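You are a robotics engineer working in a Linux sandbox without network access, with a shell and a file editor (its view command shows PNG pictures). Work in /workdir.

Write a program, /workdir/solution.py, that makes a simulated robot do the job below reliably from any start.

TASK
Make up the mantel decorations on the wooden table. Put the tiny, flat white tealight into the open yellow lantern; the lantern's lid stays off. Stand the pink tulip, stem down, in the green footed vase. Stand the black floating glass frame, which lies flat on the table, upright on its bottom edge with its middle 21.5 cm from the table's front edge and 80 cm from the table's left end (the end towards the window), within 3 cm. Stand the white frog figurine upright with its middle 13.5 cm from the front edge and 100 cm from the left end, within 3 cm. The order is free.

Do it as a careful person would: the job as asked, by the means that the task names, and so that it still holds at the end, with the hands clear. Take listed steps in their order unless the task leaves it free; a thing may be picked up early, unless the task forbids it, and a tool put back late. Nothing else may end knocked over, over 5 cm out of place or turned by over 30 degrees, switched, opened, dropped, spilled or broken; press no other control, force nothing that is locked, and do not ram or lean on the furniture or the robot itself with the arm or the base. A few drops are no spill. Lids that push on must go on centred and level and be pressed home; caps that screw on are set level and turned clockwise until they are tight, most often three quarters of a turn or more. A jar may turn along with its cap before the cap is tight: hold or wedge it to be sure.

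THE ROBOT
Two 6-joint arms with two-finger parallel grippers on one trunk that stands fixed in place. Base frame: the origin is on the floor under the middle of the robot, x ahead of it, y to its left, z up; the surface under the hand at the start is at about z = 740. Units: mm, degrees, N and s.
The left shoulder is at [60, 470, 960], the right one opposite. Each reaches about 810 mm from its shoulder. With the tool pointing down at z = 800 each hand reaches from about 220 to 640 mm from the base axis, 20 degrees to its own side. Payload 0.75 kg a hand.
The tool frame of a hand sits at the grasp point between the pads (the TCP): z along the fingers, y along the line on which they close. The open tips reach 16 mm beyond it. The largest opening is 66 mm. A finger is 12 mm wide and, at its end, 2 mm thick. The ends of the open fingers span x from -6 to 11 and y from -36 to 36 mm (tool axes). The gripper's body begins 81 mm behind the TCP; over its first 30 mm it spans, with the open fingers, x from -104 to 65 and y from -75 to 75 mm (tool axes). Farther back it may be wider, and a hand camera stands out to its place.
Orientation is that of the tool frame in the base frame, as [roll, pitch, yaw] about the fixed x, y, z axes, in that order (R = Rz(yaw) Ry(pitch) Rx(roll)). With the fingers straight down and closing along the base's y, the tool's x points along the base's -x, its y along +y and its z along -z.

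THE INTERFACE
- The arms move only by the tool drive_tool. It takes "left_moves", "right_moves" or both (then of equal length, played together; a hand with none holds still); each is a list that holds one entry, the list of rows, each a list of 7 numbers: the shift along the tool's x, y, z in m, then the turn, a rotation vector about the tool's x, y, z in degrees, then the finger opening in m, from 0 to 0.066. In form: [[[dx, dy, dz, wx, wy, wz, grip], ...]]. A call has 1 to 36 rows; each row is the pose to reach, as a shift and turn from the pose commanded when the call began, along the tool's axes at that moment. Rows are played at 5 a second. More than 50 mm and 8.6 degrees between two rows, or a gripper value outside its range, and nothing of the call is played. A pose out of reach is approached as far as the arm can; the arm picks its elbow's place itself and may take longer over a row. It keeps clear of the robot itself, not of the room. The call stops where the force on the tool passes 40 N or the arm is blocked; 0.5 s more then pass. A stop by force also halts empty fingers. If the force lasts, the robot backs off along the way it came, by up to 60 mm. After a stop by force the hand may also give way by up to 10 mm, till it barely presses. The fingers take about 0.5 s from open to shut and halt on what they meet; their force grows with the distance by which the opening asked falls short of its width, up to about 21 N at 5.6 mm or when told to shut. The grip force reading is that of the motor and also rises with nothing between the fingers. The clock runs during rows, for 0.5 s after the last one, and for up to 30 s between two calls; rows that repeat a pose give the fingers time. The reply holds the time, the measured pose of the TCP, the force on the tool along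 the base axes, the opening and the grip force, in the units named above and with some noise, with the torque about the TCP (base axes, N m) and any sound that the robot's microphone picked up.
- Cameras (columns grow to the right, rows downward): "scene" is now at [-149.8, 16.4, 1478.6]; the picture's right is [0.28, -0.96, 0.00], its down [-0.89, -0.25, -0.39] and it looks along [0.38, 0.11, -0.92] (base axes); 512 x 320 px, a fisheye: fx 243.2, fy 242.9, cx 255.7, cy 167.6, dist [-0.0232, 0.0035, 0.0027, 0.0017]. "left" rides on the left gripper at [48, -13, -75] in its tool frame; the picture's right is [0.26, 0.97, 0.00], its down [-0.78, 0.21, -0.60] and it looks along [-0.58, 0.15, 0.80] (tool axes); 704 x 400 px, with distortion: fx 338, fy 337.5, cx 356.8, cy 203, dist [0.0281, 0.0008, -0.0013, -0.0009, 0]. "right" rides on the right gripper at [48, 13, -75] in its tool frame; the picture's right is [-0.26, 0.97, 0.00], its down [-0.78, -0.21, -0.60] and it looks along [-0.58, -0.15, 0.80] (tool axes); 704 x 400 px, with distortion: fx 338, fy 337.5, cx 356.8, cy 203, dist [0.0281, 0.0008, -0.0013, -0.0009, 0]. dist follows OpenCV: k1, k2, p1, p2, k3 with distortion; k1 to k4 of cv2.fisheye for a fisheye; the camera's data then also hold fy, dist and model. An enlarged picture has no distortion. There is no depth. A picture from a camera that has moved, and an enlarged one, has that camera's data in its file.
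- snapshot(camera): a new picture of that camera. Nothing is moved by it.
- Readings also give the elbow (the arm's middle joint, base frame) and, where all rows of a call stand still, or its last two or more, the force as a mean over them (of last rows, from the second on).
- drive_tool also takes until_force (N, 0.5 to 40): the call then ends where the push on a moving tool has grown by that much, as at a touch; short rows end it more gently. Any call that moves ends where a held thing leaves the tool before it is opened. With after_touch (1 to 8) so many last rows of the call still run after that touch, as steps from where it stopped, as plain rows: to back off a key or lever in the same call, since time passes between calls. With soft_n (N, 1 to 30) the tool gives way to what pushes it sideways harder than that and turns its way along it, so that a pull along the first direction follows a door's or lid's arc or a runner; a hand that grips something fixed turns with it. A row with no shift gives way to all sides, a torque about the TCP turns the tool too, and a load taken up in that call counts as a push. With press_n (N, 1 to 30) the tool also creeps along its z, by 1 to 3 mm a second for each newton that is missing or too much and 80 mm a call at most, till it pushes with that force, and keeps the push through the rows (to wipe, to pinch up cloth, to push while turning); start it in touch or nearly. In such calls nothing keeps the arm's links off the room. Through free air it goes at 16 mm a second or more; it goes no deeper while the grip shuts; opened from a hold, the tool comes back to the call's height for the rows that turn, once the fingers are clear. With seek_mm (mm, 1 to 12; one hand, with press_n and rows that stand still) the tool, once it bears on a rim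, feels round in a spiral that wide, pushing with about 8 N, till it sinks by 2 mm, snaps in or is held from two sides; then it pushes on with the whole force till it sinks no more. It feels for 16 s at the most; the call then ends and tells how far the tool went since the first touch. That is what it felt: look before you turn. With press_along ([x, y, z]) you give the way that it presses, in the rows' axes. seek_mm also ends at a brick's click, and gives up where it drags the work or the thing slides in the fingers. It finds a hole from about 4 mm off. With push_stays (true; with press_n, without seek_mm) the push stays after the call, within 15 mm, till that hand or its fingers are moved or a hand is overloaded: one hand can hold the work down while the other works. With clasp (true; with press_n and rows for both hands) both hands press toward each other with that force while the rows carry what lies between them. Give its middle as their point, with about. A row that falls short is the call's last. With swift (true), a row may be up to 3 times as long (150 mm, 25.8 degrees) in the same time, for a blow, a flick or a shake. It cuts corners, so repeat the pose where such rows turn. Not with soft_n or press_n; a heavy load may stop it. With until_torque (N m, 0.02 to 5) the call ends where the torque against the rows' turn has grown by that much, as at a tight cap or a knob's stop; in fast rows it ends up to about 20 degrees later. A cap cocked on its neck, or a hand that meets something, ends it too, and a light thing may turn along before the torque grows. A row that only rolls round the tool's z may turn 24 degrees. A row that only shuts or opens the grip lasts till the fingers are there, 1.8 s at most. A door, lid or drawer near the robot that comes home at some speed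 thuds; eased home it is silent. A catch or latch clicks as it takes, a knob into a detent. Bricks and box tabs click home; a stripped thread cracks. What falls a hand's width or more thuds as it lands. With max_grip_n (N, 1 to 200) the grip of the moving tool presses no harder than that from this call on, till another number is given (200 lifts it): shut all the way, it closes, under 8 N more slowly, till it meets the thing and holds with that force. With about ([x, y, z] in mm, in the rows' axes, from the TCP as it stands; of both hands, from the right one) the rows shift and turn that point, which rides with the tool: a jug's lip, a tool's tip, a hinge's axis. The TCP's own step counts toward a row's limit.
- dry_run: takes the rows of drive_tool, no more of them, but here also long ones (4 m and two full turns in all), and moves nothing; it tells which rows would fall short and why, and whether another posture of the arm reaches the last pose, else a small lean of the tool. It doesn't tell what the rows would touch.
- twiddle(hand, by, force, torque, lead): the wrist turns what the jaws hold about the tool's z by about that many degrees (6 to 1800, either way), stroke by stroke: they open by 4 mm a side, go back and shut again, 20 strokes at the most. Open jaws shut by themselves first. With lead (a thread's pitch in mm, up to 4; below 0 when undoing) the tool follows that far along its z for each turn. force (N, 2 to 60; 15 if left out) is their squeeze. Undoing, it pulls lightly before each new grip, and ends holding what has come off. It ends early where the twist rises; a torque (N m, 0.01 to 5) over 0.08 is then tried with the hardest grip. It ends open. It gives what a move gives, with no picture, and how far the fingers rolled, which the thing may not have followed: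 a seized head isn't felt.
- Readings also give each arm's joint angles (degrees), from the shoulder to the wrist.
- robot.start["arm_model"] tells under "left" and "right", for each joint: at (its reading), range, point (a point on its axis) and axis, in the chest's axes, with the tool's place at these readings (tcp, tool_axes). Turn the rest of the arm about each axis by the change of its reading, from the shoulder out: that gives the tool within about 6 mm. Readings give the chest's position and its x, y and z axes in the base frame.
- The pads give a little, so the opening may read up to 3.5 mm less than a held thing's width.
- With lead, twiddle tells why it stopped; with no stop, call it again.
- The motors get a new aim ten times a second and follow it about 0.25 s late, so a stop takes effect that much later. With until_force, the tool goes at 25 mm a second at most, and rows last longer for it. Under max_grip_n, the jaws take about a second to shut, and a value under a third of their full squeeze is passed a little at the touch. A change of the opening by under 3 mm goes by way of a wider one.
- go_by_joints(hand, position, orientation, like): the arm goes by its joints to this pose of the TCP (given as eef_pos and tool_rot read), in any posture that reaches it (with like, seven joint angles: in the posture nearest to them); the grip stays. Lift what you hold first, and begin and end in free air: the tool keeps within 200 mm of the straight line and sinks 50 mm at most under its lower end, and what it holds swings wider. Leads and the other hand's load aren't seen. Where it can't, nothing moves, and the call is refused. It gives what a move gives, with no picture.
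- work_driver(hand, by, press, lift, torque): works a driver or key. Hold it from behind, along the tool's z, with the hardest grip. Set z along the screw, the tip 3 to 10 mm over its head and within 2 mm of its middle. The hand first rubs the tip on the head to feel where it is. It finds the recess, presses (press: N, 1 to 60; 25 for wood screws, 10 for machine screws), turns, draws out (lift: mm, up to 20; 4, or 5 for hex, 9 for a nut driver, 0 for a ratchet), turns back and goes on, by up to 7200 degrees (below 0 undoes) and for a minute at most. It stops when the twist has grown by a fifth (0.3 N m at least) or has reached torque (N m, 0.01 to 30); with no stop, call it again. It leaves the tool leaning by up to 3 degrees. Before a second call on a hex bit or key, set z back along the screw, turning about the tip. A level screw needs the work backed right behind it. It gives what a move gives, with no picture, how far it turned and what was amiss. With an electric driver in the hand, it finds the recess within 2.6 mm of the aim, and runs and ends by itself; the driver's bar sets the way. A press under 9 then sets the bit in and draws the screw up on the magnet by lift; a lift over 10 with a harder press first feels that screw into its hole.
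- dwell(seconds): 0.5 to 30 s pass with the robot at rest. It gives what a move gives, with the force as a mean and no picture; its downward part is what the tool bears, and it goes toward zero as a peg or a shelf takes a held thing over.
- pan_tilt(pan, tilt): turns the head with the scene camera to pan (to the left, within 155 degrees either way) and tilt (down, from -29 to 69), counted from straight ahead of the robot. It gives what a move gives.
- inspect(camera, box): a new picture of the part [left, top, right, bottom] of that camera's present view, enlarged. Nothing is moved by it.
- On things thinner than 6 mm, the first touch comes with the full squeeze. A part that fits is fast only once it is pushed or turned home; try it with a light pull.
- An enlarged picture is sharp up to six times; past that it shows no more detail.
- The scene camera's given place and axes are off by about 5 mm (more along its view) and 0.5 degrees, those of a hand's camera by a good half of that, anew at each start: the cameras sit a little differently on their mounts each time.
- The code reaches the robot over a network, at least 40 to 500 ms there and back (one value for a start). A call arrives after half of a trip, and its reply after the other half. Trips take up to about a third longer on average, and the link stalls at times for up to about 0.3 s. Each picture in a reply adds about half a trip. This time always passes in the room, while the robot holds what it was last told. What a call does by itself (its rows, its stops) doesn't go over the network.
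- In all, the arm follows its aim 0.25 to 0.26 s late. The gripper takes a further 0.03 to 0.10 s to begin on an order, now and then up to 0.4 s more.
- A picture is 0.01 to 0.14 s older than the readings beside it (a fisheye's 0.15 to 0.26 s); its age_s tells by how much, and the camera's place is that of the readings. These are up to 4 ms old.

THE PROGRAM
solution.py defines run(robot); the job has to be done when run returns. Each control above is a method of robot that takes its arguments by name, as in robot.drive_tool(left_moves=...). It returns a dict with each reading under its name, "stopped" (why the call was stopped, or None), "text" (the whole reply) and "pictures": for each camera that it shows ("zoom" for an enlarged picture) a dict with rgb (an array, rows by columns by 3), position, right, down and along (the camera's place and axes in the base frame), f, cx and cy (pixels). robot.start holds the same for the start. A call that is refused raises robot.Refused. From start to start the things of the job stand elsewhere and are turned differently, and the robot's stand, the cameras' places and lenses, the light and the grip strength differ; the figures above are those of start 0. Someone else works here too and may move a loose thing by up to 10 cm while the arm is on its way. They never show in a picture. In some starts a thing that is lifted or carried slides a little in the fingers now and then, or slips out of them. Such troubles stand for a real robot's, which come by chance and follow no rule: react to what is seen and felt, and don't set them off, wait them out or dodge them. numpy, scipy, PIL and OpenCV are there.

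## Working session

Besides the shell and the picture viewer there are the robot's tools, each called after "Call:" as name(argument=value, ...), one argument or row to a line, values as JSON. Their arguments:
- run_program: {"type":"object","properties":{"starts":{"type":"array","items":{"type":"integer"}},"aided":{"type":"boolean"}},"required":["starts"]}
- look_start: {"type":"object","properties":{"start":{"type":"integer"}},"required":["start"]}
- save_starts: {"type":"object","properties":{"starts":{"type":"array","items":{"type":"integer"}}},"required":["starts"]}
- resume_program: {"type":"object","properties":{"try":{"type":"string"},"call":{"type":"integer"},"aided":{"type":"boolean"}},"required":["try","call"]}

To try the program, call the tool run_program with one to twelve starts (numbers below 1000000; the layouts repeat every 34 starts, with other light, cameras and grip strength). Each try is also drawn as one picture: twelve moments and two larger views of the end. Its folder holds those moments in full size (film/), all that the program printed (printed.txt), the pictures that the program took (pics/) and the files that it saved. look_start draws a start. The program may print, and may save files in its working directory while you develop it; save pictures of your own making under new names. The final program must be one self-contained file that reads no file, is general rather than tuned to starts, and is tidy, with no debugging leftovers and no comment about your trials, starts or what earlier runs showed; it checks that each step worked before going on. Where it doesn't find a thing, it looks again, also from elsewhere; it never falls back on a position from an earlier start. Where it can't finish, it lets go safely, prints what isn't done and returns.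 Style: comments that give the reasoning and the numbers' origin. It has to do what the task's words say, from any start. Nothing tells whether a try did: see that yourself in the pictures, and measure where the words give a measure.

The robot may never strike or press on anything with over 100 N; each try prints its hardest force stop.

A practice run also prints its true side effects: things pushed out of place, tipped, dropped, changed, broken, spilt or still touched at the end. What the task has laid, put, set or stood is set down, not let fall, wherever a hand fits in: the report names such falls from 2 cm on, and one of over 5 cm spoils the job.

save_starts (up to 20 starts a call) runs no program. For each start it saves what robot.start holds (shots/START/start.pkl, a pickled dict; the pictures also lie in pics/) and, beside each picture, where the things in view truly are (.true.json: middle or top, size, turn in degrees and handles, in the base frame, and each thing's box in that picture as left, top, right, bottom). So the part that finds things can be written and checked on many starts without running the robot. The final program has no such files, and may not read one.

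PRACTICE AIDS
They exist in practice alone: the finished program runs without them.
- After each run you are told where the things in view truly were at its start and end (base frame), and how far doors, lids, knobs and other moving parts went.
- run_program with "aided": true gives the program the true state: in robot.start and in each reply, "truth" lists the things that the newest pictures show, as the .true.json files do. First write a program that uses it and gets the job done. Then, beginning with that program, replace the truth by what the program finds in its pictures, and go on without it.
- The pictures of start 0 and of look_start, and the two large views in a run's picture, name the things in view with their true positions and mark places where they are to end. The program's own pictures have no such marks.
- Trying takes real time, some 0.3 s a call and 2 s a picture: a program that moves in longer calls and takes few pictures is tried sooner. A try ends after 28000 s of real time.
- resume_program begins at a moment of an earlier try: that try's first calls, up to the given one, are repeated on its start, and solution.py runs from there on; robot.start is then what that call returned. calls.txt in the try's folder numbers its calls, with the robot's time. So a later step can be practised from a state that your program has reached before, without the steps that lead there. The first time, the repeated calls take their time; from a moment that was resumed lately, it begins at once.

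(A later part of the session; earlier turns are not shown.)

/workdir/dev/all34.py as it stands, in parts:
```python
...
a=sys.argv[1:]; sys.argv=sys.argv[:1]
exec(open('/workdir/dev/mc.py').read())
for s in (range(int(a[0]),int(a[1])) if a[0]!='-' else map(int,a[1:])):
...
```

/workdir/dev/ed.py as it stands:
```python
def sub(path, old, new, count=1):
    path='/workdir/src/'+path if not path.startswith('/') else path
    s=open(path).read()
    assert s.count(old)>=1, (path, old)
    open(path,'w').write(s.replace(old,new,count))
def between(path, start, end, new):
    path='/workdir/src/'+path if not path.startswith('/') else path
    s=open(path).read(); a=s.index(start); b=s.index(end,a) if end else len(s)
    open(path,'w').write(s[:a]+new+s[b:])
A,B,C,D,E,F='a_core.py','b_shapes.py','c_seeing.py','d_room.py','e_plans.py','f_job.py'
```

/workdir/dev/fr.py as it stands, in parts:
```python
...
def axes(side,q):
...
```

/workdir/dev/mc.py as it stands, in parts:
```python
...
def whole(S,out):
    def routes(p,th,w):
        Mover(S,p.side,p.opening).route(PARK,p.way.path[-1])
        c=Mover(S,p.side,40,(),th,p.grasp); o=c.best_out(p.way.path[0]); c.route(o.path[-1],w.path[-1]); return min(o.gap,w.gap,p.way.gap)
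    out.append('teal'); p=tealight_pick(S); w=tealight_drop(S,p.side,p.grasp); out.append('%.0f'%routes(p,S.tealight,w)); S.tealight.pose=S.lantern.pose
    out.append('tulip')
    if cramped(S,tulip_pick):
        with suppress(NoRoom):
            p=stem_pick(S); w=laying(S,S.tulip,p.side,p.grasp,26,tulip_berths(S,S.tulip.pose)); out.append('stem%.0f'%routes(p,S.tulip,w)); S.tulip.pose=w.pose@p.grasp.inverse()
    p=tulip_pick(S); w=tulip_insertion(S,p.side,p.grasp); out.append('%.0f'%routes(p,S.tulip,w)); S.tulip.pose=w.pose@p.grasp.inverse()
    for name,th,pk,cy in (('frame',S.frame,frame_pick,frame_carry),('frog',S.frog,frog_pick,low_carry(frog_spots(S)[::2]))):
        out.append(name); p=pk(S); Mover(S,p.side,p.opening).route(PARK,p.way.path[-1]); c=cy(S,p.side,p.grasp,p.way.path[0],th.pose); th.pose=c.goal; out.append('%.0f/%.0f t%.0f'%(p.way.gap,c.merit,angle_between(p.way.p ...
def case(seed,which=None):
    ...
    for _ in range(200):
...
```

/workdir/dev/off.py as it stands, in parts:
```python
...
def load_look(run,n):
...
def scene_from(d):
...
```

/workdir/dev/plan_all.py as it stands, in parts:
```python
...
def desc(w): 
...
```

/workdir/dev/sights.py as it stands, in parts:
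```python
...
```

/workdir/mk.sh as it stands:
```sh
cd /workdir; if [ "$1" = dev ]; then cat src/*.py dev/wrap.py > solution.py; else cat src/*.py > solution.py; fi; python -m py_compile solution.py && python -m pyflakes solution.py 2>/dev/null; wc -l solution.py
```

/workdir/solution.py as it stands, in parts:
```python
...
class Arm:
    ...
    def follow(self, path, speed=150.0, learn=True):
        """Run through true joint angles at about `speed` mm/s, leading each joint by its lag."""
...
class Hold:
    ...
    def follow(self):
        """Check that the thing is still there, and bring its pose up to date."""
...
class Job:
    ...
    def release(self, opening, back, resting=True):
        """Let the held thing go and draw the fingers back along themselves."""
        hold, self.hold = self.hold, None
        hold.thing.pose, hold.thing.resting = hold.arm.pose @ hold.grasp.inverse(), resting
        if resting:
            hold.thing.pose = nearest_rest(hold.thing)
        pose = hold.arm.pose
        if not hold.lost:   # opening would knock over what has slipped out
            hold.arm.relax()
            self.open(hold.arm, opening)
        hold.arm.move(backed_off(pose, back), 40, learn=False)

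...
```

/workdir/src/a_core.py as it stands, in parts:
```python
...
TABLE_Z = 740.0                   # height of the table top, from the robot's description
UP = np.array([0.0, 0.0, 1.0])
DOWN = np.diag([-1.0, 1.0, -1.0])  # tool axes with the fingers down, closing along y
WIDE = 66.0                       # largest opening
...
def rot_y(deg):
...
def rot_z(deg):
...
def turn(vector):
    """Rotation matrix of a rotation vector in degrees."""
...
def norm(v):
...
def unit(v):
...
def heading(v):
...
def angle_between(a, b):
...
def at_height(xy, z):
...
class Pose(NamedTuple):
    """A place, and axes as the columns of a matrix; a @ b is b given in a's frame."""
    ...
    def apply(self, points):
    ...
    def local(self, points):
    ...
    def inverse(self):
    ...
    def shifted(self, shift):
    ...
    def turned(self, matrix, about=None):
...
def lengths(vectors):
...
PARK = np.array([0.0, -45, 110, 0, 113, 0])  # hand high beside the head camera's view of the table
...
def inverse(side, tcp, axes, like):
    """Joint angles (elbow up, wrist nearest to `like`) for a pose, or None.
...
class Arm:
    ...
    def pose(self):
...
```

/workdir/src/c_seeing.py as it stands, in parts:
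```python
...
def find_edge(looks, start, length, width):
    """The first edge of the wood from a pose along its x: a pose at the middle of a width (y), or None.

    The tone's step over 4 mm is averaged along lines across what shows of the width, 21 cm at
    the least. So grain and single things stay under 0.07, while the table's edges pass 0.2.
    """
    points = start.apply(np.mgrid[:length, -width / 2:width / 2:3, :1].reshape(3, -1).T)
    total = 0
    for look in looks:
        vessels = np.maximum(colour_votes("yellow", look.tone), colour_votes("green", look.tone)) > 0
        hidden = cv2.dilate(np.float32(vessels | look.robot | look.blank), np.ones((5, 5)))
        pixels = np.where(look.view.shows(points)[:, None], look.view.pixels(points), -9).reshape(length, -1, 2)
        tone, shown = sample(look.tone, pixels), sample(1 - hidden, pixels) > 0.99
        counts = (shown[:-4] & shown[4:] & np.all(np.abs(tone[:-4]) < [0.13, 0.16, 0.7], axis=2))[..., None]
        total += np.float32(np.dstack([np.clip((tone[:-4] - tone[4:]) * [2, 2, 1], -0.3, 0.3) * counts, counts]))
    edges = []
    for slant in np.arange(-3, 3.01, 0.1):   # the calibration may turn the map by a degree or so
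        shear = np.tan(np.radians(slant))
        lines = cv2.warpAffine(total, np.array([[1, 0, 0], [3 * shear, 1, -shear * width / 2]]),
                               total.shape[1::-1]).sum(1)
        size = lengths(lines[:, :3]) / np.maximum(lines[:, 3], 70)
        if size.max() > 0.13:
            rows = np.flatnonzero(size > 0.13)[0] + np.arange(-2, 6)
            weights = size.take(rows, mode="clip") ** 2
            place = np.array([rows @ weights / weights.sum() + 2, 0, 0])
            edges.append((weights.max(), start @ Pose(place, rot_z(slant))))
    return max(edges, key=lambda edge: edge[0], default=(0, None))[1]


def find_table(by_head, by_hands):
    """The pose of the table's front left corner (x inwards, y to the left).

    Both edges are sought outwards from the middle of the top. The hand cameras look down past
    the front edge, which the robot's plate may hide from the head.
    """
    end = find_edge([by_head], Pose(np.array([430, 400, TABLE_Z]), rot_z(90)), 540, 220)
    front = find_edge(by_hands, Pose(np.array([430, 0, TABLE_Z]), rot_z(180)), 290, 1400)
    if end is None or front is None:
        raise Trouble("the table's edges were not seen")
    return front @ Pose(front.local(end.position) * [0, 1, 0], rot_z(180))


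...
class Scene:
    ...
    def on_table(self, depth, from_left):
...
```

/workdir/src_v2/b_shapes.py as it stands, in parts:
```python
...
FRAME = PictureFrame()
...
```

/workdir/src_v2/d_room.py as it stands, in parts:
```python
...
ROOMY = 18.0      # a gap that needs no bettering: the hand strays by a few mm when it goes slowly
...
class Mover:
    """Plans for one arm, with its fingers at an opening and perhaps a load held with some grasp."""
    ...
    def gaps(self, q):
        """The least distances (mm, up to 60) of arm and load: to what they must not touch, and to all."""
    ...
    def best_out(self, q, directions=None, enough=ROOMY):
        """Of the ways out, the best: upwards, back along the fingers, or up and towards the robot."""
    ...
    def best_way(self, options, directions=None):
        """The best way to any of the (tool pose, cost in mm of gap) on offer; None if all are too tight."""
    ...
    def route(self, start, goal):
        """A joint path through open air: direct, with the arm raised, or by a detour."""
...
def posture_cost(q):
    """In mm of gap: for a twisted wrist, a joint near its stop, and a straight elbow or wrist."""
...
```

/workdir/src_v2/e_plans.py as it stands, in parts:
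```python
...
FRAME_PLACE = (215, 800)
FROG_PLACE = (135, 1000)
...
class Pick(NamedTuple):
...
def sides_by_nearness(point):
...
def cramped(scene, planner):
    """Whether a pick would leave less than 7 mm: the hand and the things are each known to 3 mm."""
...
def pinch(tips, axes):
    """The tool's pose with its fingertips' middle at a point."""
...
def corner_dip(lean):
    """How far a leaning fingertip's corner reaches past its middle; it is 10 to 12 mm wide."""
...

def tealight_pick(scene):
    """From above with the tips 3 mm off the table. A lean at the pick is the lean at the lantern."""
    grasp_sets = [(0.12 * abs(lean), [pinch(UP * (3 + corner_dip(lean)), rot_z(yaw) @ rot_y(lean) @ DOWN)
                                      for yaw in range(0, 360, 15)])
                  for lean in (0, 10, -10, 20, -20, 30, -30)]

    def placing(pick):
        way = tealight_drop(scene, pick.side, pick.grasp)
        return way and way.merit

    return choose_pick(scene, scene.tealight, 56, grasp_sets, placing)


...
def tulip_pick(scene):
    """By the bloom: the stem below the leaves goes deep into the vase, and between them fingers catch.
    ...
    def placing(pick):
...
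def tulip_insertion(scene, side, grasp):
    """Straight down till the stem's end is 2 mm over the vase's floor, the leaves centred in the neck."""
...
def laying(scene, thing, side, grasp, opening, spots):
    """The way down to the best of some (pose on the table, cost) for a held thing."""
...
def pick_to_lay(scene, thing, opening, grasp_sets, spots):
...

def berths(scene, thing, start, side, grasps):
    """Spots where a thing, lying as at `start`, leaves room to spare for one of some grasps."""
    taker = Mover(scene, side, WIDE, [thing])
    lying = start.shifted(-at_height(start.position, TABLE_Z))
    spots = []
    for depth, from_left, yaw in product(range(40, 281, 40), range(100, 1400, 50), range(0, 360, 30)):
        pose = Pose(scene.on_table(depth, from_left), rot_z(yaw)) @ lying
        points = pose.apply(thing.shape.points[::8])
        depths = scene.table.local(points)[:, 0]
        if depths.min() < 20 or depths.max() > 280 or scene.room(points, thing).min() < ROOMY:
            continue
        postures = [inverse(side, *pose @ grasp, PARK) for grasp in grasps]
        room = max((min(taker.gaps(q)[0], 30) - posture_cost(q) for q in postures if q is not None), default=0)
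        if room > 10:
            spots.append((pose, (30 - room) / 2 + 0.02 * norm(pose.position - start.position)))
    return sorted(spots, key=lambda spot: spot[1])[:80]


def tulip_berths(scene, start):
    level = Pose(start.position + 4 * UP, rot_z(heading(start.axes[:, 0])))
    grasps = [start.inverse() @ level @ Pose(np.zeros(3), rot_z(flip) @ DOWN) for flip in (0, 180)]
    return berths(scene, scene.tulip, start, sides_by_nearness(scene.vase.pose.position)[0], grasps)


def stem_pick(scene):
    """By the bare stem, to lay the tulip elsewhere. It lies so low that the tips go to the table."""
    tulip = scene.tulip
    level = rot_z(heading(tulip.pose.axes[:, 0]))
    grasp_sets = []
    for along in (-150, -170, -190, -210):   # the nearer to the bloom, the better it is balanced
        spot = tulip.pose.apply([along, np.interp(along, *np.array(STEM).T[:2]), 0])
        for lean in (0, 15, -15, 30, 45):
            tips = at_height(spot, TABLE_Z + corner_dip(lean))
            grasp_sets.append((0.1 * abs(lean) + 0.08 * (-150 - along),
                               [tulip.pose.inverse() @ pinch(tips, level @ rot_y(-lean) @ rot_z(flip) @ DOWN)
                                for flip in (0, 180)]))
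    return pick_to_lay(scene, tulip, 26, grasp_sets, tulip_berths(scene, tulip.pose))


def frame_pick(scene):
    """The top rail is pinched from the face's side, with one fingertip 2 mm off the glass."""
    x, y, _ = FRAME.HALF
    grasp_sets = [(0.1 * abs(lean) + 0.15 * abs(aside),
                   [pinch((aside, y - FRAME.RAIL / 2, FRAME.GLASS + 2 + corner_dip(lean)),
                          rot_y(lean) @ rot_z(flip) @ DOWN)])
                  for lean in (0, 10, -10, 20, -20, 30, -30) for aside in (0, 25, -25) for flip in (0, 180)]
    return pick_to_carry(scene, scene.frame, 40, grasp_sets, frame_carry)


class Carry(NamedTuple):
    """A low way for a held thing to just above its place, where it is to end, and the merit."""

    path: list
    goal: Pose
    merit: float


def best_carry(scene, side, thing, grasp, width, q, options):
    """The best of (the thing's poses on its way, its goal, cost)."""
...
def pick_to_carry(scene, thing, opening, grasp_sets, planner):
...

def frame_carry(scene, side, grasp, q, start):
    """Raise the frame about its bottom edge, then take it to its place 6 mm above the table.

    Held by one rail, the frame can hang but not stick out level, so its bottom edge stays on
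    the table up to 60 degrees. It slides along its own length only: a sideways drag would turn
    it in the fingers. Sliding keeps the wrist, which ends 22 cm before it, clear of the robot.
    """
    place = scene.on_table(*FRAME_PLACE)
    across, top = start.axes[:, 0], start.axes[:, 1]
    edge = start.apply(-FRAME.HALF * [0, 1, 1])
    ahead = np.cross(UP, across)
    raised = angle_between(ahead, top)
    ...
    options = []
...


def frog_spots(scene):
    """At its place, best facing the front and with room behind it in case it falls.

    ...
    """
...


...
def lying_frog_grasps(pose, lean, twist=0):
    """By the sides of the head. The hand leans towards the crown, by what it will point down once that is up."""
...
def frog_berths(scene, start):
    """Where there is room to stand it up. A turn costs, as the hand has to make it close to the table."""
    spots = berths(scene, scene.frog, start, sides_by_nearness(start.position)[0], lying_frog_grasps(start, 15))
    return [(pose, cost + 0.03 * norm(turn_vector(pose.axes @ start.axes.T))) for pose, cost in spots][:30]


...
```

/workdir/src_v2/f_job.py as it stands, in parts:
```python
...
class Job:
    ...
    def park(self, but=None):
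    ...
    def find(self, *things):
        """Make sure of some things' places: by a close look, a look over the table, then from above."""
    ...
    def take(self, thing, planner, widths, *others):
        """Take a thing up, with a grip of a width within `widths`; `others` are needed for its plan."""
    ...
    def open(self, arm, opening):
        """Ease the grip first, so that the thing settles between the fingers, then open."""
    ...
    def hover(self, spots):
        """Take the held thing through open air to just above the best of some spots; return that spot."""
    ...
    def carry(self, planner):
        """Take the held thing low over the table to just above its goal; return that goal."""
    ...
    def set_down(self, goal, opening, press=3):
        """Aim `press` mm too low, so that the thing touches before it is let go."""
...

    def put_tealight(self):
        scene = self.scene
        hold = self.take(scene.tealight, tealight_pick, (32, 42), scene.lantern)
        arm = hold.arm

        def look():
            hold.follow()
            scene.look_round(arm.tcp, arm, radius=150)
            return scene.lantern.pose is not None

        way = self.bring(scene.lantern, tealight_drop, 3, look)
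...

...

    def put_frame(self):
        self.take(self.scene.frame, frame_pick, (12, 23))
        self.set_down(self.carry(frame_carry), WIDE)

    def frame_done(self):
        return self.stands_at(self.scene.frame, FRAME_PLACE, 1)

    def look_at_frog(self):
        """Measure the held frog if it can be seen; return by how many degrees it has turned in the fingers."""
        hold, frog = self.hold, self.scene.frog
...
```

```bash
cd /workdir && cat > /tmp/e.py <<'E'
exec(open('/workdir/dev/ed.py').read())
between(C,'    edges = []\n','def find_table(','''    slants, sizes = np.arange(-3, 3.01, 0.1), []   # the calibration may turn the map by a degree or so
    for slope in np.tan(np.radians(slants)):
        shear = np.array([[1, 0, 0], [3 * slope, 1, -slope * width / 2]])
        lines = cv2.warpAffine(total, shear, total.shape[1::-1]).sum(1)
        sizes.append(lengths(lines[:, :3]) / np.maximum(lines[:, 3], 70))
    steps = np.flatnonzero(np.max(sizes, axis=0) > 0.13)
    if len(steps) == 0:
        return None
    rows = steps[0] + np.arange(-2, 9)
    weights = np.take(sizes, rows, axis=1, mode="clip") ** 2
    best = weights.max(1).argmax()
    if DBG: print('   before %.2f peak %.2f'%(np.max(sizes,axis=0)[:steps[0]-12].max(), weights.max()**.5),end='')
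    return start @ Pose(np.array([np.average(rows, weights=weights[best]) + 2, 0, 0]), rot_z(slants[best]))


''')
sub(C,'''    return front @ Pose(front.local(end.position) * [0, 1, 0], rot_z(180))''','''    # The flat top ends 5 mm inside the outline of its rounded rim.
    return front @ Pose(np.array([-5, front.local(end.position)[1], 0]), rot_z(180))''')
E
python /tmp/e.py; sed -i '1a DBG=1' dev/tables.py; python dev/tables.py runs/035_* runs/037_* runs/038_* runs/022_* runs/020_* | cut -c1-140
```

```text
   before 0.08 peak 0.29   before 0.07 peak 0.22035_start119 new [ 1.  -1.7] -0.0  old [ 0.2 -1.6] -0.10  map err [ 0.8 -0.3] 2s
   before 0.06 peak 0.27   before 0.06 peak 0.17035_start120 new [ 1.9 -4.7] -0.0  old [-3.  -5.9] 0.40  map err [ 5.9 -2.3] 2s
   before 0.08 peak 0.25   before 0.05 peak 0.17035_start122 new [ 1.4 -1.6] 0.6  old [ 1.6 -1.8] 0.70  map err [-1.4  3.5] 2s
   before 0.07 peak 0.32   before 0.07 peak 0.23035_start123 new [-0.3  0.4] -0.3  old [-0.6  0.4] -0.30  map err [0.6 1.7] 2s
   before 0.06 peak 0.30   before 0.07 peak 0.21035_start124 new [ 0.9 -3.1] -0.9  old [ 0.5 -3.2] -0.80  map err [-0.2 -4.8] 2s
   before 0.07 peak 0.32   before 0.04 peak 0.20035_start125 new [ 0.4 -2.5] -0.1  old [-0.  -2.6] -0.20  map err [ 6.6 -2.1] 2s
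   before 0.08 peak 0.27   before 0.06 peak 0.19035_start126 new [ 1.9 -2.8] -0.5  old [-4.2 -3.6] -0.20  map err [-3.1 -2.1] 2s
   before 0.05 peak 0.29   before 0.06 peak 0.20035_start127 new [-0.1 -3.3] -0.2  old [-0.5 -3.3] -0.20  map err [ 0.  -3.2] 2s
   before 0.08 peak 0.25   before 0.05 peak 0.17037_start122 new [ 0.6 -1.5] 0.6  old [ 0.8 -1.5] 0.70  map err [-0.4  4.2] 2s
   before 0.08 peak 0.31   before 0.07 peak 0.22037_start129 new [-0.9  1.1] -0.0  old [-1.1  1. ] 0.10  map err [ 7.6 -0.1] 2s
   before 0.07 peak 0.31   before 0.06 peak 0.20037_start130 new [ 0.3 -3.6] -0.9  old [-0.1 -3.6] -0.90  map err [-0.2 -4.6] 2s
   before 0.04 peak 0.33   before 0.06 peak 0.24037_start131 new [ 0.4 -4.8] -0.0  old [ 0.1 -4.9] 0.10  map err [0.8 0.9] 2s
   before 0.07 peak 0.26   before 0.07 peak 0.20037_start132 new [ 0.8 -2.1] -0.2  old [ 0.6 -2.3] -0.10  map err [0.8 0.8] 2s
   before 0.08 peak 0.28   before 0.05 peak 0.21037_start133 new [0.5 0.5] 0.8  old [0.2 0.4] 0.90  map err [0.3 1.3] 2s
   before 0.04 peak 0.29   before 0.07 peak 0.22037_start135 new [ 0.1 -2.7] 0.4  old [-0.3 -2.7] 0.40  map err [3.6 1.8] 2s
   before 0.07 peak 0.29   before 0.06 peak 0.22037_start136 new [-0.1  1.2] -0.0  old [-0.6  1.2] 0.10  map err [-3.2 -0.2] 2s
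   before 0.07 peak 0.28   before 0.05 peak 0.22037_start148 new [ 0.5 -2.2] 0.7  old [-0.1 -2.3] 0.70  map err [-1.2  3.6] 2s
   before 0.04 peak 0.29   before 0.06 peak 0.24037_start150 new [ 0.5 -1.5] 0.7  old [-0.  -1.6] 0.70  map err [2.9 2.5] 2s
   before 0.08 peak 0.28   before 0.06 peak 0.22038_start201 new [0.3 0.8] 0.8  old [-0.4  0.6] 0.90  map err [2.3 0.4] 2s
   before 0.08 peak 0.26   before 0.05 peak 0.18038_start202 new [ 0.9 -2.7] -0.3  old [-15.3  -5. ] 1.10  map err [-4.9 -0.3] 2s
   before 0.04 peak 0.30   before 0.07 peak 0.21038_start203 new [ 0.1 -3.6] 0.5  old [ 0.  -3.7] 0.50  map err [5.8 2.7] 2s
   before 0.09 peak 0.30   before 0.06 peak 0.22038_start204 new [1.  1.5] -0.0  old [0.3 1.3] 0.10  map err [-3.3  2.5] 2s
   before 0.07 peak 0.26   before 0.06 peak 0.18038_start205 new [ 1.1 -0.5] 0.3  old [-3.4 -1.7] 0.80  map err [ 2.7 -0.3] 2s
   before 0.06 peak 0.32   before 0.08 peak 0.22038_start206 new [ 0.3 -5.2] -0.7  old [ 0.2 -5.2] -0.70  map err [-4.8 -5.5] 2s
   before 0.07 peak 0.27   before 0.05 peak 0.18038_start207 new [ 1.5 -5.7] -0.7  old [ 2.  -6.1] -0.50  map err [-2.3 -3.5] 2s
   before 0.08 peak 0.33   before 0.06 peak 0.22038_start208 new [ 0.1 -4.6] -0.0  old [ 0.3 -4.7] -0.00  map err [-1.5  0.8] 2s
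   before 0.08 peak 0.26   before 0.05 peak 0.16038_start209 new [ 1.6 -8.2] -0.1  old [ 1.2 -8.6] -0.10  map err [-1.   1.6] 2s
   before 0.07 peak 0.31   before 0.05 peak 0.24038_start210 new [1.  1.6] -0.0  old [0.2 1.6] -0.00  map err [-2.4 -3.2] 2s
   before 0.07 peak 0.30   before 0.07 peak 0.25038_start211 new [-0.1 -3.7] -0.0  old [-0.3 -3.8] 0.10  map err [-1.4  1.7] 2s
   before 0.07 peak 0.30   before 0.05 peak 0.24038_start212 new [-0.2 -2.7] -0.0  old [-0.3 -2.7] 0.10  map err [ 3.6 -0.4] 2s
   before 0.06 peak 0.32   before 0.05 peak 0.19022_start104 new [ 0.1 -7. ] -0.8  old [-0.1 -7. ] -0.90  map err [-4.7 -8.3] 2s
   before 0.08 peak 0.31   before 0.08 peak 0.23022_start111 new [ 0.1 -1.7] -0.0  old [ 0.1 -1.6] 0.10  map err [-3.2 -1. ] 2s
   before 0.06 peak 0.30   before 0.05 peak 0.20022_start113 new [ 0.9 -4.9] -0.3  old [ 0.2 -5.1] -0.30  map err [-4.3 -0.9] 2s
   before 0.06 peak 0.28   before 0.05 peak 0.21022_start114 new [ 0.4 -3.4] 0.7  old [-0.1 -3.6] 0.70  map err [-0.5  3.6] 2s
   before 0.06 peak 0.32   before 0.07 peak 0.20022_start115 new [ 0.4 -0.1] -0.2  old [ 0.2 -0.6] -0.10  map err [ 3.6 -0.4] 2s
   before 0.03 peak 0.28   before 0.05 peak 0.22022_start116 new [ 0.8 -1.7] 0.7  old [ 0.1 -1.7] 0.70  map err [2.3 4.9] 2s
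   before 0.07 peak 0.32   before 0.06 peak 0.23022_start117 new [ 0.9 -2.2] -0.2  old [ 0.2 -2.3] -0.20  map err [-3.2 -2.1] 2s
   before 0.07 peak 0.29   before 0.05 peak 0.19022_start118 new [ 0.5 -4. ] -0.2  old [ 0.7 -4.1] -0.10  map err [-8.  -3.3] 2s
   before 0.06 peak 0.32   before 0.05 peak 0.19020_start104 new [ 0.4 -6.6] -0.9  old [ 0.5 -6.6] -0.90  map err [-5.1 -8.4] 2s
   before 0.07 peak 0.27   before 0.05 peak 0.19020_start105 new [ 1.3 -4.4] -0.7  old [ 1.3 -4.6] -0.60  map err [-1.6 -5.3] 2s
   before 0.07 peak 0.30   before 0.06 peak 0.23020_start106 new [-0.2 -3.1] 0.2  old [-0.4 -3.2] 0.20  map err [ 1.3 -0.1] 2s
   before 0.08 peak 0.26   before 0.05 peak 0.17020_start107 new [ 1.9 -8.5] -0.2  old [ 2.2 -9.3] -0.10  map err [-3.1  1.5] 2s
   before 0.07 peak 0.32   before 0.05 peak 0.23020_start108 new [-0.1  1.3] -0.0  old [-0.2  1.4] 0.10  map err [-1.2 -2.2] 2s
   before 0.07 peak 0.32   before 0.07 peak 0.25020_start109 new [ 0.3 -1.7] -0.0  old [ 0.2 -1.7] 0.10  map err [-1.2  0.1] 2s
   before 0.07 peak 0.31   before 0.06 peak 0.24020_start110 new [ 0.1 -0.2] -0.0  old [-0.4 -0.2] -0.00  map err [ 3.4 -3.1] 2s
   before 0.07 peak 0.31   before 0.07 peak 0.25020_start128 new [ 0.4 -2.4] -0.5  old [ 0.3 -2.4] -0.40  map err [ 0.5 -5.1] 2s
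```

```bash
cd /workdir && cat > /tmp/e.py <<'E'
exec(open('/workdir/dev/ed.py').read())
between(C,"    if DBG: print(","    return start @ Pose(np.array([np.average","")
sub(C,"> 0.13)\n    if len(steps)","> 0.12)\n    if len(steps)")
sub(C,"stay under 0.07, while the table's edges pass 0.2.","stay under 0.09, while the table's edges pass 0.16.")
E
python /tmp/e.py; cat > /tmp/t.py <<'E'
__name__='x'; exec(open('/workdir/dev/plan_all.py').read())
d=load_look('038_start206',207); S=scene_from(d); S.eyes=FakeEyes
print(S.frame.pose.position)
x,y,_=FRAME.HALF
for lean in (0,10,-10,20,-20,30,-30,40,-40):
  for flip in (0,180):
    g=pinch((0,y-8.5,3.5+corner_dip(lean)),rot_y(lean)@rot_z(flip)@DOWN)
    w=Mover(S,'right',40,[S.frame]).best_way([(S.frame.pose@g,0)])
    c=w and frame_carry(S,'right',g,w.path[0],S.frame.pose)
    print(lean,flip,w and desc(w),c and c.merit, inverse('right',*S.frame.pose@g,PARK))
E
python /tmp/t.py
```

```text
[ 486.1 -136.6  755.5]
0 0 None None None
0 180 None None None
10 0 None None None
10 180 None None None
-10 0 None None None
-10 180 None None None
20 0 None None None
20 180 None None None
-20 0 None None None
-20 180 None None None
30 0 gap 18 m 12 tilt 30 hd 89 xh 89 z 776 n12 q [23, 62, 48, 31, 61, 101] None [ 22.9  61.8  47.7  31.4  61.3 100.6]
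30 180 gap 18 m 12 tilt 30 hd 89 xh -91 z 776 n9 q [23, 62, 48, 31, 61, -79] None [ 22.9  61.8  47.7  31.4  61.3 -79.4]
-30 0 None None None
-30 180 None None None
40 0 gap 18 m 14 tilt 40 hd 89 xh 89 z 775 n15 q [20, 61, 54, 45, 58, 89] None [20.  60.9 53.8 45.  58.  88.6]
40 180 gap 18 m 14 tilt 40 hd 89 xh -91 z 775 n12 q [20, 61, 54, 45, 58, -91] None [ 20.   60.9  53.8  45.   58.  -91.4]
-40 0 None None None
-40 180 None None None
```

```bash
cd /workdir && cat > /tmp/e.py <<'E'
exec(open('/workdir/dev/ed.py').read())
between(E,'def berths(','def stem_pick(','''def anywhere(scene, start):
    """Poses all over the front of the table, for a thing that lies as at `start`."""
    lying = start.shifted(-at_height(start.position, TABLE_Z))
    return [Pose(scene.on_table(depth, from_left), rot_z(yaw)) @ lying
            for depth, from_left, yaw in product(range(40, 281, 40), range(100, 1400, 50), range(0, 360, 30))]


def berths(scene, thing, start, poses, side, grasps):
    """Those of some poses, each with its cost, at which a thing leaves room to spare for one of some grasps."""
    taker = Mover(scene, side, WIDE, [thing])
    spots = []
    for pose in poses:
        points = pose.apply(thing.shape.points[::8])
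        depths = scene.table.local(points)[:, 0]
        if depths.min() < 20 or depths.max() > 280 or scene.room(points, thing).min() < ROOMY:
            continue
        postures = [inverse(side, *pose @ grasp, PARK) for grasp in grasps]
        room = max((min(taker.gaps(q)[0], 30) - posture_cost(q) for q in postures if q is not None), default=0)
        if room > 10:
            spots.append((pose, (30 - room) / 2 + 0.02 * norm(pose.position - start.position)))
    return sorted(spots, key=lambda spot: spot[1])[:80]


def tealight_berths(scene, start):
    return berths(scene, scene.tealight, start, anywhere(scene, start)[::12],
                  sides_by_nearness(scene.lantern.pose.position)[0], tealight_grasps(0)[::3])


def tealight_side_pick(scene):
    """With the hand leaning far over, to fetch the tealight from between taller things."""
    grasp_sets = [(0.1 * abs(lean), tealight_grasps(lean)) for lean in (40, -40, 50, -50, 60, -60)]
    return pick_to_lay(scene, scene.tealight, 50, grasp_sets, tealight_berths(scene, scene.tealight.pose))


def tulip_berths(scene, start):
    level = Pose(start.position + 4 * UP, rot_z(heading(start.axes[:, 0])))
    grasps = [start.inverse() @ level @ Pose(np.zeros(3), rot_z(flip) @ DOWN) for flip in (0, 180)]
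    side = sides_by_nearness(scene.vase.pose.position)[0]
    return berths(scene, scene.tulip, start, anywhere(scene, start), side, grasps)


''')
between(E,'def tealight_pick(','    def placing(pick):\n        way = tealight_drop','''def tealight_grasps(lean):
    """With the tips 3 mm off the table."""
    return [pinch(UP * (3 + corner_dip(lean)), rot_z(yaw) @ rot_y(lean) @ DOWN) for yaw in range(0, 360, 15)]


def tealight_pick(scene):
    """From above. A lean at the pick is the lean at the lantern."""
    grasp_sets = [(0.12 * abs(lean), tealight_grasps(lean)) for lean in (0, 10, -10, 20, -20, 30, -30)]

''')
between(E,'def frame_pick(','class Carry(','''def rail_grasps(rail, lean, aside=0):
    """A rail, by its angle from the top one, is pinched from the face's side with one fingertip 2 mm off the glass."""
    tips = (aside, FRAME.HALF[int(rail % 180 == 0)] - FRAME.RAIL / 2, FRAME.GLASS + 2 + corner_dip(lean))
    return [Pose(np.zeros(3), rot_z(rail)) @ pinch(tips, rot_y(lean) @ rot_z(flip) @ DOWN) for flip in (0, 180)]


def frame_pick(scene):
    grasp_sets = [(0.1 * abs(lean) + 0.15 * abs(aside), [grasp])
                  for lean, aside in product(range(-30, 31, 10), (0, 25, -25)) for grasp in rail_grasps(0, lean, aside)]
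    return pick_to_carry(scene, scene.frame, 40, grasp_sets, frame_carry)


def frame_pull_pick(scene):
    """By any rail, to pull the lying frame to where its top rail can be taken."""
    grasp_sets = [(0.1 * abs(lean), rail_grasps(rail, lean))
                  for rail, lean in product((0, 90, 180, 270), (0, 20, -20))]
    return pick_to_carry(scene, scene.frame, 40, grasp_sets, frame_pull)


''')
between(E,'def frame_carry(','def frog_spots(','''def frame_pull(scene, side, grasp, q, start):
    """Straight away from the frame's middle, so that it trails behind the fingers."""
    outwards = start.axes @ unit(grasp.position * [1, 1, 0])
    spots = berths(scene, scene.frame, start, [start.shifted(outwards * pull) for pull in range(20, 161, 10)],
                   sides_by_nearness(scene.on_table(*FROG_PLACE))[0], rail_grasps(0, 0) + rail_grasps(0, 20))
    return best_carry(scene, side, scene.frame, grasp, FRAME.RAIL, q, [([pose], pose, cost) for pose, cost in spots])


def frame_carry(scene, side, grasp, q, start):
    """Raise the frame about its bottom edge, then take it to its place 6 mm above the table.

    Held by one rail, the frame can hang but not stick out level, so its bottom edge stays on
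    the table up to 60 degrees. It slides along its own length only: a sideways drag would turn
    it in the fingers. Sliding keeps the wrist, which ends 22 cm before it, clear of the robot;
    it goes with the cosine, so that the hand never has to reach farther than at the grasp.
    """
    place = scene.on_table(*FRAME_PLACE)
    across, top = start.axes[:, 0], start.axes[:, 1]
    edge = start.apply(-FRAME.HALF * [0, 1, 1])
    ahead = np.cross(UP, across)
    raised = angle_between(ahead, top)
    wanted = float(np.clip((place - edge) @ ahead + FRAME.HALF[2], 0, 200)) * (raised < 60)
    options = []
    for slide in {wanted, wanted * 0.6, wanted * 0.3}:
        rise = [start.turned(turn(across * (90 - raised) * t), edge)
                .shifted(ahead * slide * (1 - np.cos(t * np.pi / 2)) + UP * 6 * np.clip(3 * t - 2, 0, 1))
                for t in np.arange(1, 10) / 9]
        for swing in (0, 15, -15, 30, -30):
            goal = Pose(place, scene.table.axes @ rot_z(swing)) @ FRAME.STANDING
            for height, cost in ((6, 0), (130, 8)):   # the second passes over the frog
                over = [pose.shifted(UP * (TABLE_Z + FRAME.HALF[1] + height - pose.position[2]))
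                        for pose in (rise[-1], goal)]
                options.append((rise + over + [goal.shifted(UP * 6)], goal,
                                cost + 0.25 * abs(swing) + 0.03 * (wanted - slide)))
    return best_carry(scene, side, scene.frame, grasp, FRAME.RAIL, q, options)


''')
sub(E,'''    spots = berths(scene, scene.frog, start, sides_by_nearness(start.position)[0], lying_frog_grasps(start, 15))
''','''    spots = berths(scene, scene.frog, start, anywhere(scene, start), sides_by_nearness(start.position)[0],
                   lying_frog_grasps(start, 15))
''')
sub(F,'''    def put_tealight(self):
        scene = self.scene
''','''    def put_tealight(self):
        """Where the hand has no room over it, the tealight is first fetched out from the side."""
        scene = self.scene
        self.find(scene.tealight, scene.lantern)
        if cramped(scene, tealight_pick):
            with suppress(NoRoom):
                hold = self.take(scene.tealight, tealight_side_pick, (32, 42), scene.lantern)
                self.set_down(self.hover(tealight_berths(scene, hold.source)), hold.opening, press=0)
                self.park()
''')
sub(F,'''    def put_frame(self):
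        self.take(self.scene.frame, frame_pick, (12, 23))
''','''    def put_frame(self):
        """A frame whose top rail is out of reach, or too close to something, is first pulled clear."""
        if cramped(self.scene, frame_pick):
            with suppress(NoRoom):
                hold = self.take(self.scene.frame, frame_pull_pick, (12, 23))
                self.set_down(self.carry(frame_pull), hold.opening, press=0)
                self.park()
        self.take(self.scene.frame, frame_pick, (12, 23))
''')
sub('/workdir/dev/mc.py',"out.append('teal'); p=","""out.append('teal')
    if cramped(S,tealight_pick):
        with suppress(NoRoom):
            p=tealight_side_pick(S); w=laying(S,S.tealight,p.side,p.grasp,50,tealight_berths(S,S.tealight.pose)); out.append('side%.0f t%.0f'%(routes(p,S.tealight,w),angle_between(p.way.pose.axes[:,2],-UP))); S.tealight.pose=w.pose@p.grasp.inverse()
    p=""")
sub('/workdir/dev/mc.py',"    for name,th,pk,cy in","""    if cramped(S,frame_pick):
        with suppress(NoRoom):
            p=frame_pull_pick(S); c=frame_pull(S,p.side,p.grasp,p.way.path[0],S.frame.pose); out.append('pull%s'%(c.goal.position-S.frame.pose.position)[:2].round()); S.frame.pose=c.goal
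    for name,th,pk,cy in""")
E
python /tmp/e.py; (WHICH=frame timeout 560 python dev/mc.py 100 130 > /tmp/m1.txt 2>&1 &) ; (WHICH=vase python dev/mc.py - 7 14 24 31;  WHICH=lantern python dev/mc.py - 44 49; WHICH=tealight timeout 450 python dev/mc.py 200 230) > /tmp/m2.txt 2>&1; cat /tmp/m1.txt /tmp/m2.txt | cut -c1-130
```

```text
100 L26 frame [-10.  41.] teal 18 tulip stem7 18 frame 18/15 t0 frog 18/15 t0 (11s)
101 L10 frame [ 82. -43.] teal 18 tulip stem7 18 frame 13/14 t10 frog 18/12 t0 (10s)
102 L15 frame [ 26. -52.] teal 18 tulip 13 frame 18/14 t10 frog 18/12 t0 (9s)
103 L18 frame [38. 83.] teal 18 tulip 13 frame 18/16 t10 frog 18/14 t0 (6s)
104 L23 frame [10. 46.] teal 18 tulip 13 frame TROUBLE no hand has room to take the f (9s)
105 L9 frame [58. 40.] teal 15 tulip 13 frame TROUBLE no hand has room to take the f (6s)
106 L18 frame [49. 47.] teal 18 tulip 13 frame 18/16 t0 frog 18/14 t0 (7s)
107 L3 frame [58. 30.] teal 15 tulip stem7 18 frame 18/16 t0 frog 18/14 t0 (10s)
108 L0 frame [45. 41.] teal 15 tulip 13 frame 18/14 t10 frog 18/15 t0 (18s)
109 L18 frame [  0. -60.] teal 18 tulip 13 frame 18/15 t0 frog 18/12 t0 (8s)
110 L20 frame [-16. -68.] teal 10 tulip 13 frame 18/15 t10 frog 18/12 t0 (9s)
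111 L16 frame [68. 56.] teal 18 tulip stem11 18 pull[-69. -13.] frame 18/16 t0 frog 18/15 t0 (12s)
112 L6 frame [46. 38.] teal 18 tulip 12 frame TROUBLE no hand has room to take the f (9s)
113 L9 frame [47. 60.] teal 15 tulip 13 frame 18/14 t30 frog 18/15 t0 (8s)
114 L5 frame [ 36. -29.] teal 15 tulip 13 frame 18/15 t10 frog 18/12 t0 (13s)
115 L21 frame [57. 52.] teal 18 tulip 9 frame 18/15 t30 frog 18/15 t0 (6s)
116 L8 frame [-27.  65.] teal 15 tulip 9 frame 18/15 t20 frog 18/15 t0 (8s)
117 L4 frame [-26.  77.] teal 15 tulip stem7 18 frame 18/14 t20 frog 18/15 t0 (13s)
118 L13 frame [-9. 52.] teal 18 tulip 13 frame 18/15 t10 frog 18/14 t0 (11s)
119 L14 frame [ 20. -44.] teal 18 tulip 13 frame 18/15 t0 frog 18/12 t0 (7s)
120 L11 frame [-1. 79.] teal 18 tulip 13 frame 18/16 t20 frog 18/15 t0 (7s)
121 L9 frame [ 34. -67.] teal 15 tulip 13 frame 18/7 t10 frog 18/12 t0 (17s)
122 L29 frame [ 80. -53.] teal 15 tulip 13 frame TROUBLE no hand has room to take the f (6s)
123 L0 frame [ 9. 50.] teal 15 tulip 13 frame 18/16 t0 frog 18/14 t0 (8s)
124 L29 frame [ 83. -16.] teal 15 tulip 13 frame TROUBLE no hand has room to take the f (7s)
125 L15 frame [ 16. -86.] teal 18 tulip 13 frame 18/16 t0 frog 18/12 t0 (6s)
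126 L10 frame [90. 40.] teal 18 tulip stem7 18 frame TROUBLE no hand has room to take the f (9s)
127 L17 frame [-5. 43.] teal 15 tulip 13 frame 18/16 t0 frog 18/15 t0 (12s)
128 L24 frame [43. 34.] teal 18 tulip 13 frame 18/15 t20 frog 18/15 t0 (16s)
129 L18 frame [ 75. -56.] teal 18 tulip 13 frame 18/16 t10 frog 18/12 t0 (11s)
7 L32 vase [  9. -53.] teal 11 tulip TROUBLE no hand has room to take the t (8s)
14 L5 vase [-27. -88.] teal side8 t50 15 tulip 12 frame 18/16 t10 frog 18/14 t0 (16s)
24 L13 vase [-63. -32.] teal side5 t50 18 tulip 13 frame 18/16 t0 frog 18/13 t0 (11s)
31 L18 vase [-32. -60.] teal side9 t40 18 tulip 13 frame 18/16 t0 frog 18/13 t0 (12s)
44 L22 lantern [-81.  55.] teal side11 t40 18 tulip 11 frame 18/16 t0 frog 18/14 t0 (15s)
49 L1 lantern [-60.  49.] teal TROUBLE no hand has room to take the t (2s)
200 L1 tealight [50.  9.] teal 17 tulip 13 frame 18/16 t0 frog 18/13 t0 (12s)
201 L10 tealight [-49.  -6.] teal 15 tulip stem7 18 frame 18/16 t0 frog 18/14 t0 (12s)
202 L6 tealight [ 33. -74.] teal 18 tulip 12 frame 18/15 t10 frog 18/14 t0 (11s)
203 L10 tealight [46. 28.] teal 15 tulip stem7 18 frame 18/16 t0 frog 18/14 t0 (13s)
204 L25 tealight [13. 42.] teal 15 tulip 13 frame 18/16 t0 frog 18/14 t0 (6s)
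205 L18 tealight [ 23. -46.] teal 14 tulip 13 frame 18/16 t0 frog 18/13 t0 (8s)
206 L18 tealight [59. -1.] teal 15 tulip 13 frame 18/16 t0 frog 18/13 t0 (9s)
207 L3 tealight [ 56. -50.] teal 15 tulip stem7 18 frame 18/16 t0 frog 18/13 t0 (11s)
208 L30 tealight [ 23. -88.] teal 16 tulip stem7 18 frame 18/16 t0 frog 18/13 t0 (11s)
209 L23 tealight [-16. -37.] teal 18 tulip 13 frame 18/14 t20 frog 18/13 t0 (13s)
210 L9 tealight [-66.  39.] teal 18 tulip 13 frame 18/14 t20 frog 18/13 t0 (7s)
211 L5 tealight [20. 76.] teal 11 tulip 13 frame 18/16 t10 frog 18/14 t0 (12s)
212 L0 tealight [64. 77.] teal 11 tulip 13 frame 18/11 t0 frog 18/14 t0 (11s)
213 L5 tealight [ 46. -78.] teal 18 tulip 13 frame 18/16 t10 frog 18/14 t0 (9s)
214 L0 tealight [ 45. -87.] teal 18 tulip 13 frame 18/11 t0 frog 18/14 t0 (11s)
215 L29 tealight [91. -3.] teal 18 tulip 13 frame 18/15 t10 frog 18/13 t0 (9s)
216 L33 tealight [45.  9.] teal 15 tulip 13 frame 18/16 t0 frog 18/13 t0 (11s)
217 L25 tealight [ 67. -45.] teal 9 tulip 13 frame 18/16 t0 frog 18/14 t0 (7s)
218 L19 tealight [ 24. -75.] teal 10 tulip 13 frame 18/12 t0 frog 18/13 t0 (18s)
219 L5 tealight [ 38. -92.] teal 16 tulip 13 frame 18/16 t10 frog 18/14 t0 (12s)
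220 L26 tealight [  5. -75.] teal 18 tulip stem7 18 frame 18/10 t0 frog 18/13 t0 (21s)
221 L12 tealight [-73.   7.] teal 18 tulip 13 frame 18/15 t20 frog 18/14 t0 (12s)
222 L13 tealight [64. 35.] teal side12 t40 18 tulip 13 frame 18/16 t0 frog 18/13 t0 (14s)
223 L11 tealight [-27. -52.] teal 18 tulip 13 frame 18/15 t20 frog 18/13 t0 (7s)
224 L28 tealight [ 50. -26.] teal 15 tulip 13 frame 18/16 t0 frog 18/13 t0 (15s)
225 L29 tealight [54. -0.] teal 18 tulip 13 frame 18/15 t10 frog 18/13 t0 (7s)
226 L30 tealight [ 21. -76.] teal 15 tulip stem7 18 frame 18/16 t0 frog 18/13 t0 (11s)
227 L13 tealight [29. 55.] teal 18 tulip 13 frame 18/16 t0 frog 18/13 t0 (12s)
228 L22 tealight [-57.  -0.] teal 18 tulip 13 frame 18/16 t0 frog 18/14 t0 (12s)
229 L18 tealight [58.  2.] teal 18 tulip 13 frame 18/16 t0 frog 18/13 t0 (9s)
```

```bash
cd /workdir && cat > /tmp/e.py <<'E'
exec(open('/workdir/dev/ed.py').read())
between(E,'def anywhere(','        postures = [inverse(side, *pose @ grasp','''def anywhere(scene, thing, start):
    """Poses all over the free front of the table, for a thing that lies as at `start`."""
    lying = start.shifted(-at_height(start.position, TABLE_Z))
    yaws = [0] if thing.shape.is_round else range(0, 360, 30)
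    poses = [Pose(scene.on_table(depth, from_left), rot_z(yaw)) @ lying
             for depth, from_left, yaw in product(range(40, 281, 40), range(100, 1400, 50), yaws)]
    return [pose for pose in poses if abs(scene.table.local(pose.apply(thing.shape.points))[:, 0] - 150).max() < 130]


def berths(scene, thing, start, side, grasps, poses=None):
    """Spots (pose, cost) where a thing that comes from `start` leaves room to spare for one of some grasps."""
    taker = Mover(scene, side, WIDE, [thing])
    spots = []
    for pose in anywhere(scene, thing, start) if poses is None else poses:
        if scene.room(pose.apply(thing.shape.points[::8]), thing).min() < ROOMY:
            continue
''')
sub(E,'''start, anywhere(scene, start)[::12],
                  sides_by_nearness(scene.lantern.pose.position)[0], tealight_grasps(0)[::3])''','''start, sides_by_nearness(scene.lantern.pose.position)[0],
                  tealight_grasps(0)[::3])''')
sub(E,'''    side = sides_by_nearness(scene.vase.pose.position)[0]
    return berths(scene, scene.tulip, start, anywhere(scene, start), side, grasps)''','''    return berths(scene, scene.tulip, start, sides_by_nearness(scene.vase.pose.position)[0], grasps)''')
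sub(E,'''start, anywhere(scene, start), sides_by_nearness(start.position)[0],
                   lying_frog_grasps(start, 15))''','''start, sides_by_nearness(start.position)[0], lying_frog_grasps(start, 15))''')
between(E,'def frame_pull(','def frame_carry(','''def frame_pull(scene, side, grasp, q, start):
    """Straight away from the frame's middle, so that it trails behind the fingers, and not over the table's edge."""
    outwards = start.axes @ unit(grasp.position * [1, 1, 0])
    poses = [start.shifted(outwards * pull) for pull in range(20, 161, 10)]
    spots = berths(scene, scene.frame, start, side, rail_grasps(0, 0) + rail_grasps(0, 20),
                   [pose for pose in poses if scene.table.local(pose.position)[0] > FRAME.HALF[1] + 10])
    return best_carry(scene, side, scene.frame, grasp, FRAME.RAIL, q, [([pose], pose, cost) for pose, cost in spots])


''')
E
python /tmp/e.py; (WHICH=frame timeout 560 python dev/mc.py - 104 105 112 111 > /tmp/m1.txt 2>&1 &) ; WHICH=frame python dev/mc.py - 122 124 126 121 > /tmp/m2.txt 2>&1; sleep 10; cat /tmp/m1.txt /tmp/m2.txt | cut -c1-130
```

```text
104 L23 frame [10. 46.] teal 18 tulip 13 pull[  15. -109.] frame 18/11 t20 frog 18/12 t0 (20s)
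105 L9 frame [58. 40.] teal 15 tulip 13 frame TROUBLE no hand has room to take the f (8s)
112 L6 frame [46. 38.] teal 18 tulip 12 pull[-69. -13.] frame 18/15 t10 frog 18/15 t0 (10s)
111 L16 frame [68. 56.] teal 18 tulip stem11 18 pull[-49.  -9.] frame 18/15 t10 frog 18/15 t0 (13s)
122 L29 frame [ 80. -53.] teal 15 tulip 13 pull[-57.  18.] frame 18/16 t0 frog 18/12 t0 (16s)
124 L29 frame [ 83. -16.] teal 15 tulip 13 pull[-78. -16.] frame 18/14 t0 frog 18/12 t0 (13s)
126 L10 frame [90. 40.] teal 18 tulip stem7 18 pull[-67. -21.] frame 18/15 t30 frog 18/13 t0 (14s)
121 L9 frame [ 34. -67.] teal 15 tulip 13 frame 18/7 t10 frog 18/12 t0 (14s)
```

```bash
cd /workdir && cat > /tmp/t.py <<'E'
import sys; sys.argv=sys.argv[:1]
exec(open('/workdir/dev/mc.py').read())
for seed,which in ((47,'lantern'),(52,'lantern'),(30,'vase'),(7,'vase')):
    S,out=case(seed,which); print(out,'lantern',S.lantern.pose.position,'vase',S.vase.pose.position,'bloom',S.tulip.pose.position)
    S.tealight.pose=S.lantern.pose
    try:
        try: p=tulip_pick(S); print(' direct',desc(p.way)); w=tulip_insertion(S,p.side,p.grasp)
        except NoRoom: p=None
        if p is None or p.way.gap<7:
            p=stem_pick(S); print(' stem',p.side,p.grasp.position,desc(p.way)); w=laying(S,S.tulip,p.side,p.grasp,26,tulip_berths(S,S.tulip.pose))
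        c=Mover(S,p.side,40,(),S.tulip,p.grasp); o=c.best_out(p.way.path[0]); print(' out',desc(o),c.gaps(o.path[-1]),'goal',desc(w),c.gaps(w.path[-1]))
        print(' park route',len(Mover(S,p.side,p.opening).route(PARK,p.way.path[-1])),Mover(S,p.side,p.opening).gaps(p.way.path[-1]))
        print(' route',len(c.route(o.path[-1],w.path[-1])))
    except Trouble as e: print(' ',e)
E
python /tmp/t.py
```

```text
['47 L3 lantern [-45.  10.]'] lantern [357.9 148.  740. ] vase [410. 371. 740.] bloom [471. 261. 755.]
 direct gap 4 m 4 tilt 13 hd 38 xh 179 z 761 n13 q [32, 37, 97, -18, 43, 44]
 stem left [-209.4   -1.5   12. ] gap 11 m 10 tilt 0 hd 119 xh -180 z 756 n12 q [46, 19, 134, 0, 27, 46]
 out gap 7 m 7 tilt 0 hd 119 xh -180 z 756 n16 q [46, 19, 134, 0, 27, 46] (np.float64(52.76809570051738), np.float64(52.76809570051738)) goal gap 18 m 6 tilt 0 hd 179 xh 90 z 756 n4 q [-10, 13, 147, 0, 20, -100] (np.float64(47.20842004547716), np.float64(47.20842004547716))
 park route 27 (np.float64(49.805110340027014), np.float64(49.805110340027014))
  the left arm finds no free route
['52 L32 lantern [ 63. -13.]'] lantern [482.6 137.4 740. ] vase [314. 390. 740.] bloom [471. 261. 755.]
 direct gap 16 m 8 tilt 25 hd -35 xh 5 z 764 n5 q [25, 30, 115, -158, -12, 7]
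 out gap 13 m 6 tilt 25 hd -35 xh 5 z 764 n5 q [25, 30, 115, -158, -12, 7] (np.float64(26.393664729535658), np.float64(26.393664729535658)) goal gap 18 m 16 tilt 107 hd -75 xh 102 z 1000 n13 q [-29, 18, 145, 82, 110, 19] (np.float64(46.595377444360004), np.float64(46.595377444360004))
 park route 91 (np.float64(32.06549257012126), np.float64(32.06549257012126))
  the left arm finds no free route
['30 L3 vase [ 40. -44.]'] lantern [403. 138. 740.] vase [450.1 326.9 740. ] bloom [471. 261. 755.]
 stem left [-149.5   -7.1    8.8] gap 18 m 16 tilt 0 hd -36 xh 0 z 756 n13 q [40, 24, 123, 0, 32, -140]
 out gap -4 m -4 tilt 0 hd -36 xh 0 z 756 n15 q [40, 24, 123, 0, 32, -140] (np.float64(50.53148177716618), np.float64(50.53148177716618)) goal gap 18 m 9 tilt 0 hd 142 xh 60 z 756 n4 q [33, 18, 136, 0, 26, -87] (np.float64(46.56833648046958), np.float64(46.56833648046958))
 park route 73 (np.float64(51.70323692668773), np.float64(51.70323692668773))
 route 46
['7 L32 vase [  9. -53.]'] lantern [420. 150. 740.] vase [322.6 337.2 740. ] bloom [471. 261. 755.]
  no hand has room to take the tulip to its place
```

```bash
cd /workdir && cat > /tmp/e.py <<'E'
exec(open('/workdir/dev/ed.py').read())
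sub(F,'''                if not hold.lost:
                    hold.arm.follow(hold.arm.trail[::-1], 80, learn=False)
''','''                if not hold.lost:
                    hold.arm.follow(hold.arm.trail[::-1], 80, learn=False)
                    hold.arm.balks.append(hold.arm.q)   # this grasp led nowhere
''')
E
python /tmp/e.py; sh mk.sh dev; cat >> solution.py <<'E'
_cr=cramped; _once=set()
def cramped(scene,planner):
    if planner in (tealight_pick,frame_pick) and planner not in _once:
        _once.add(planner); return True
    return _cr(scene,planner)
E
```

```text
2323 solution.py
```

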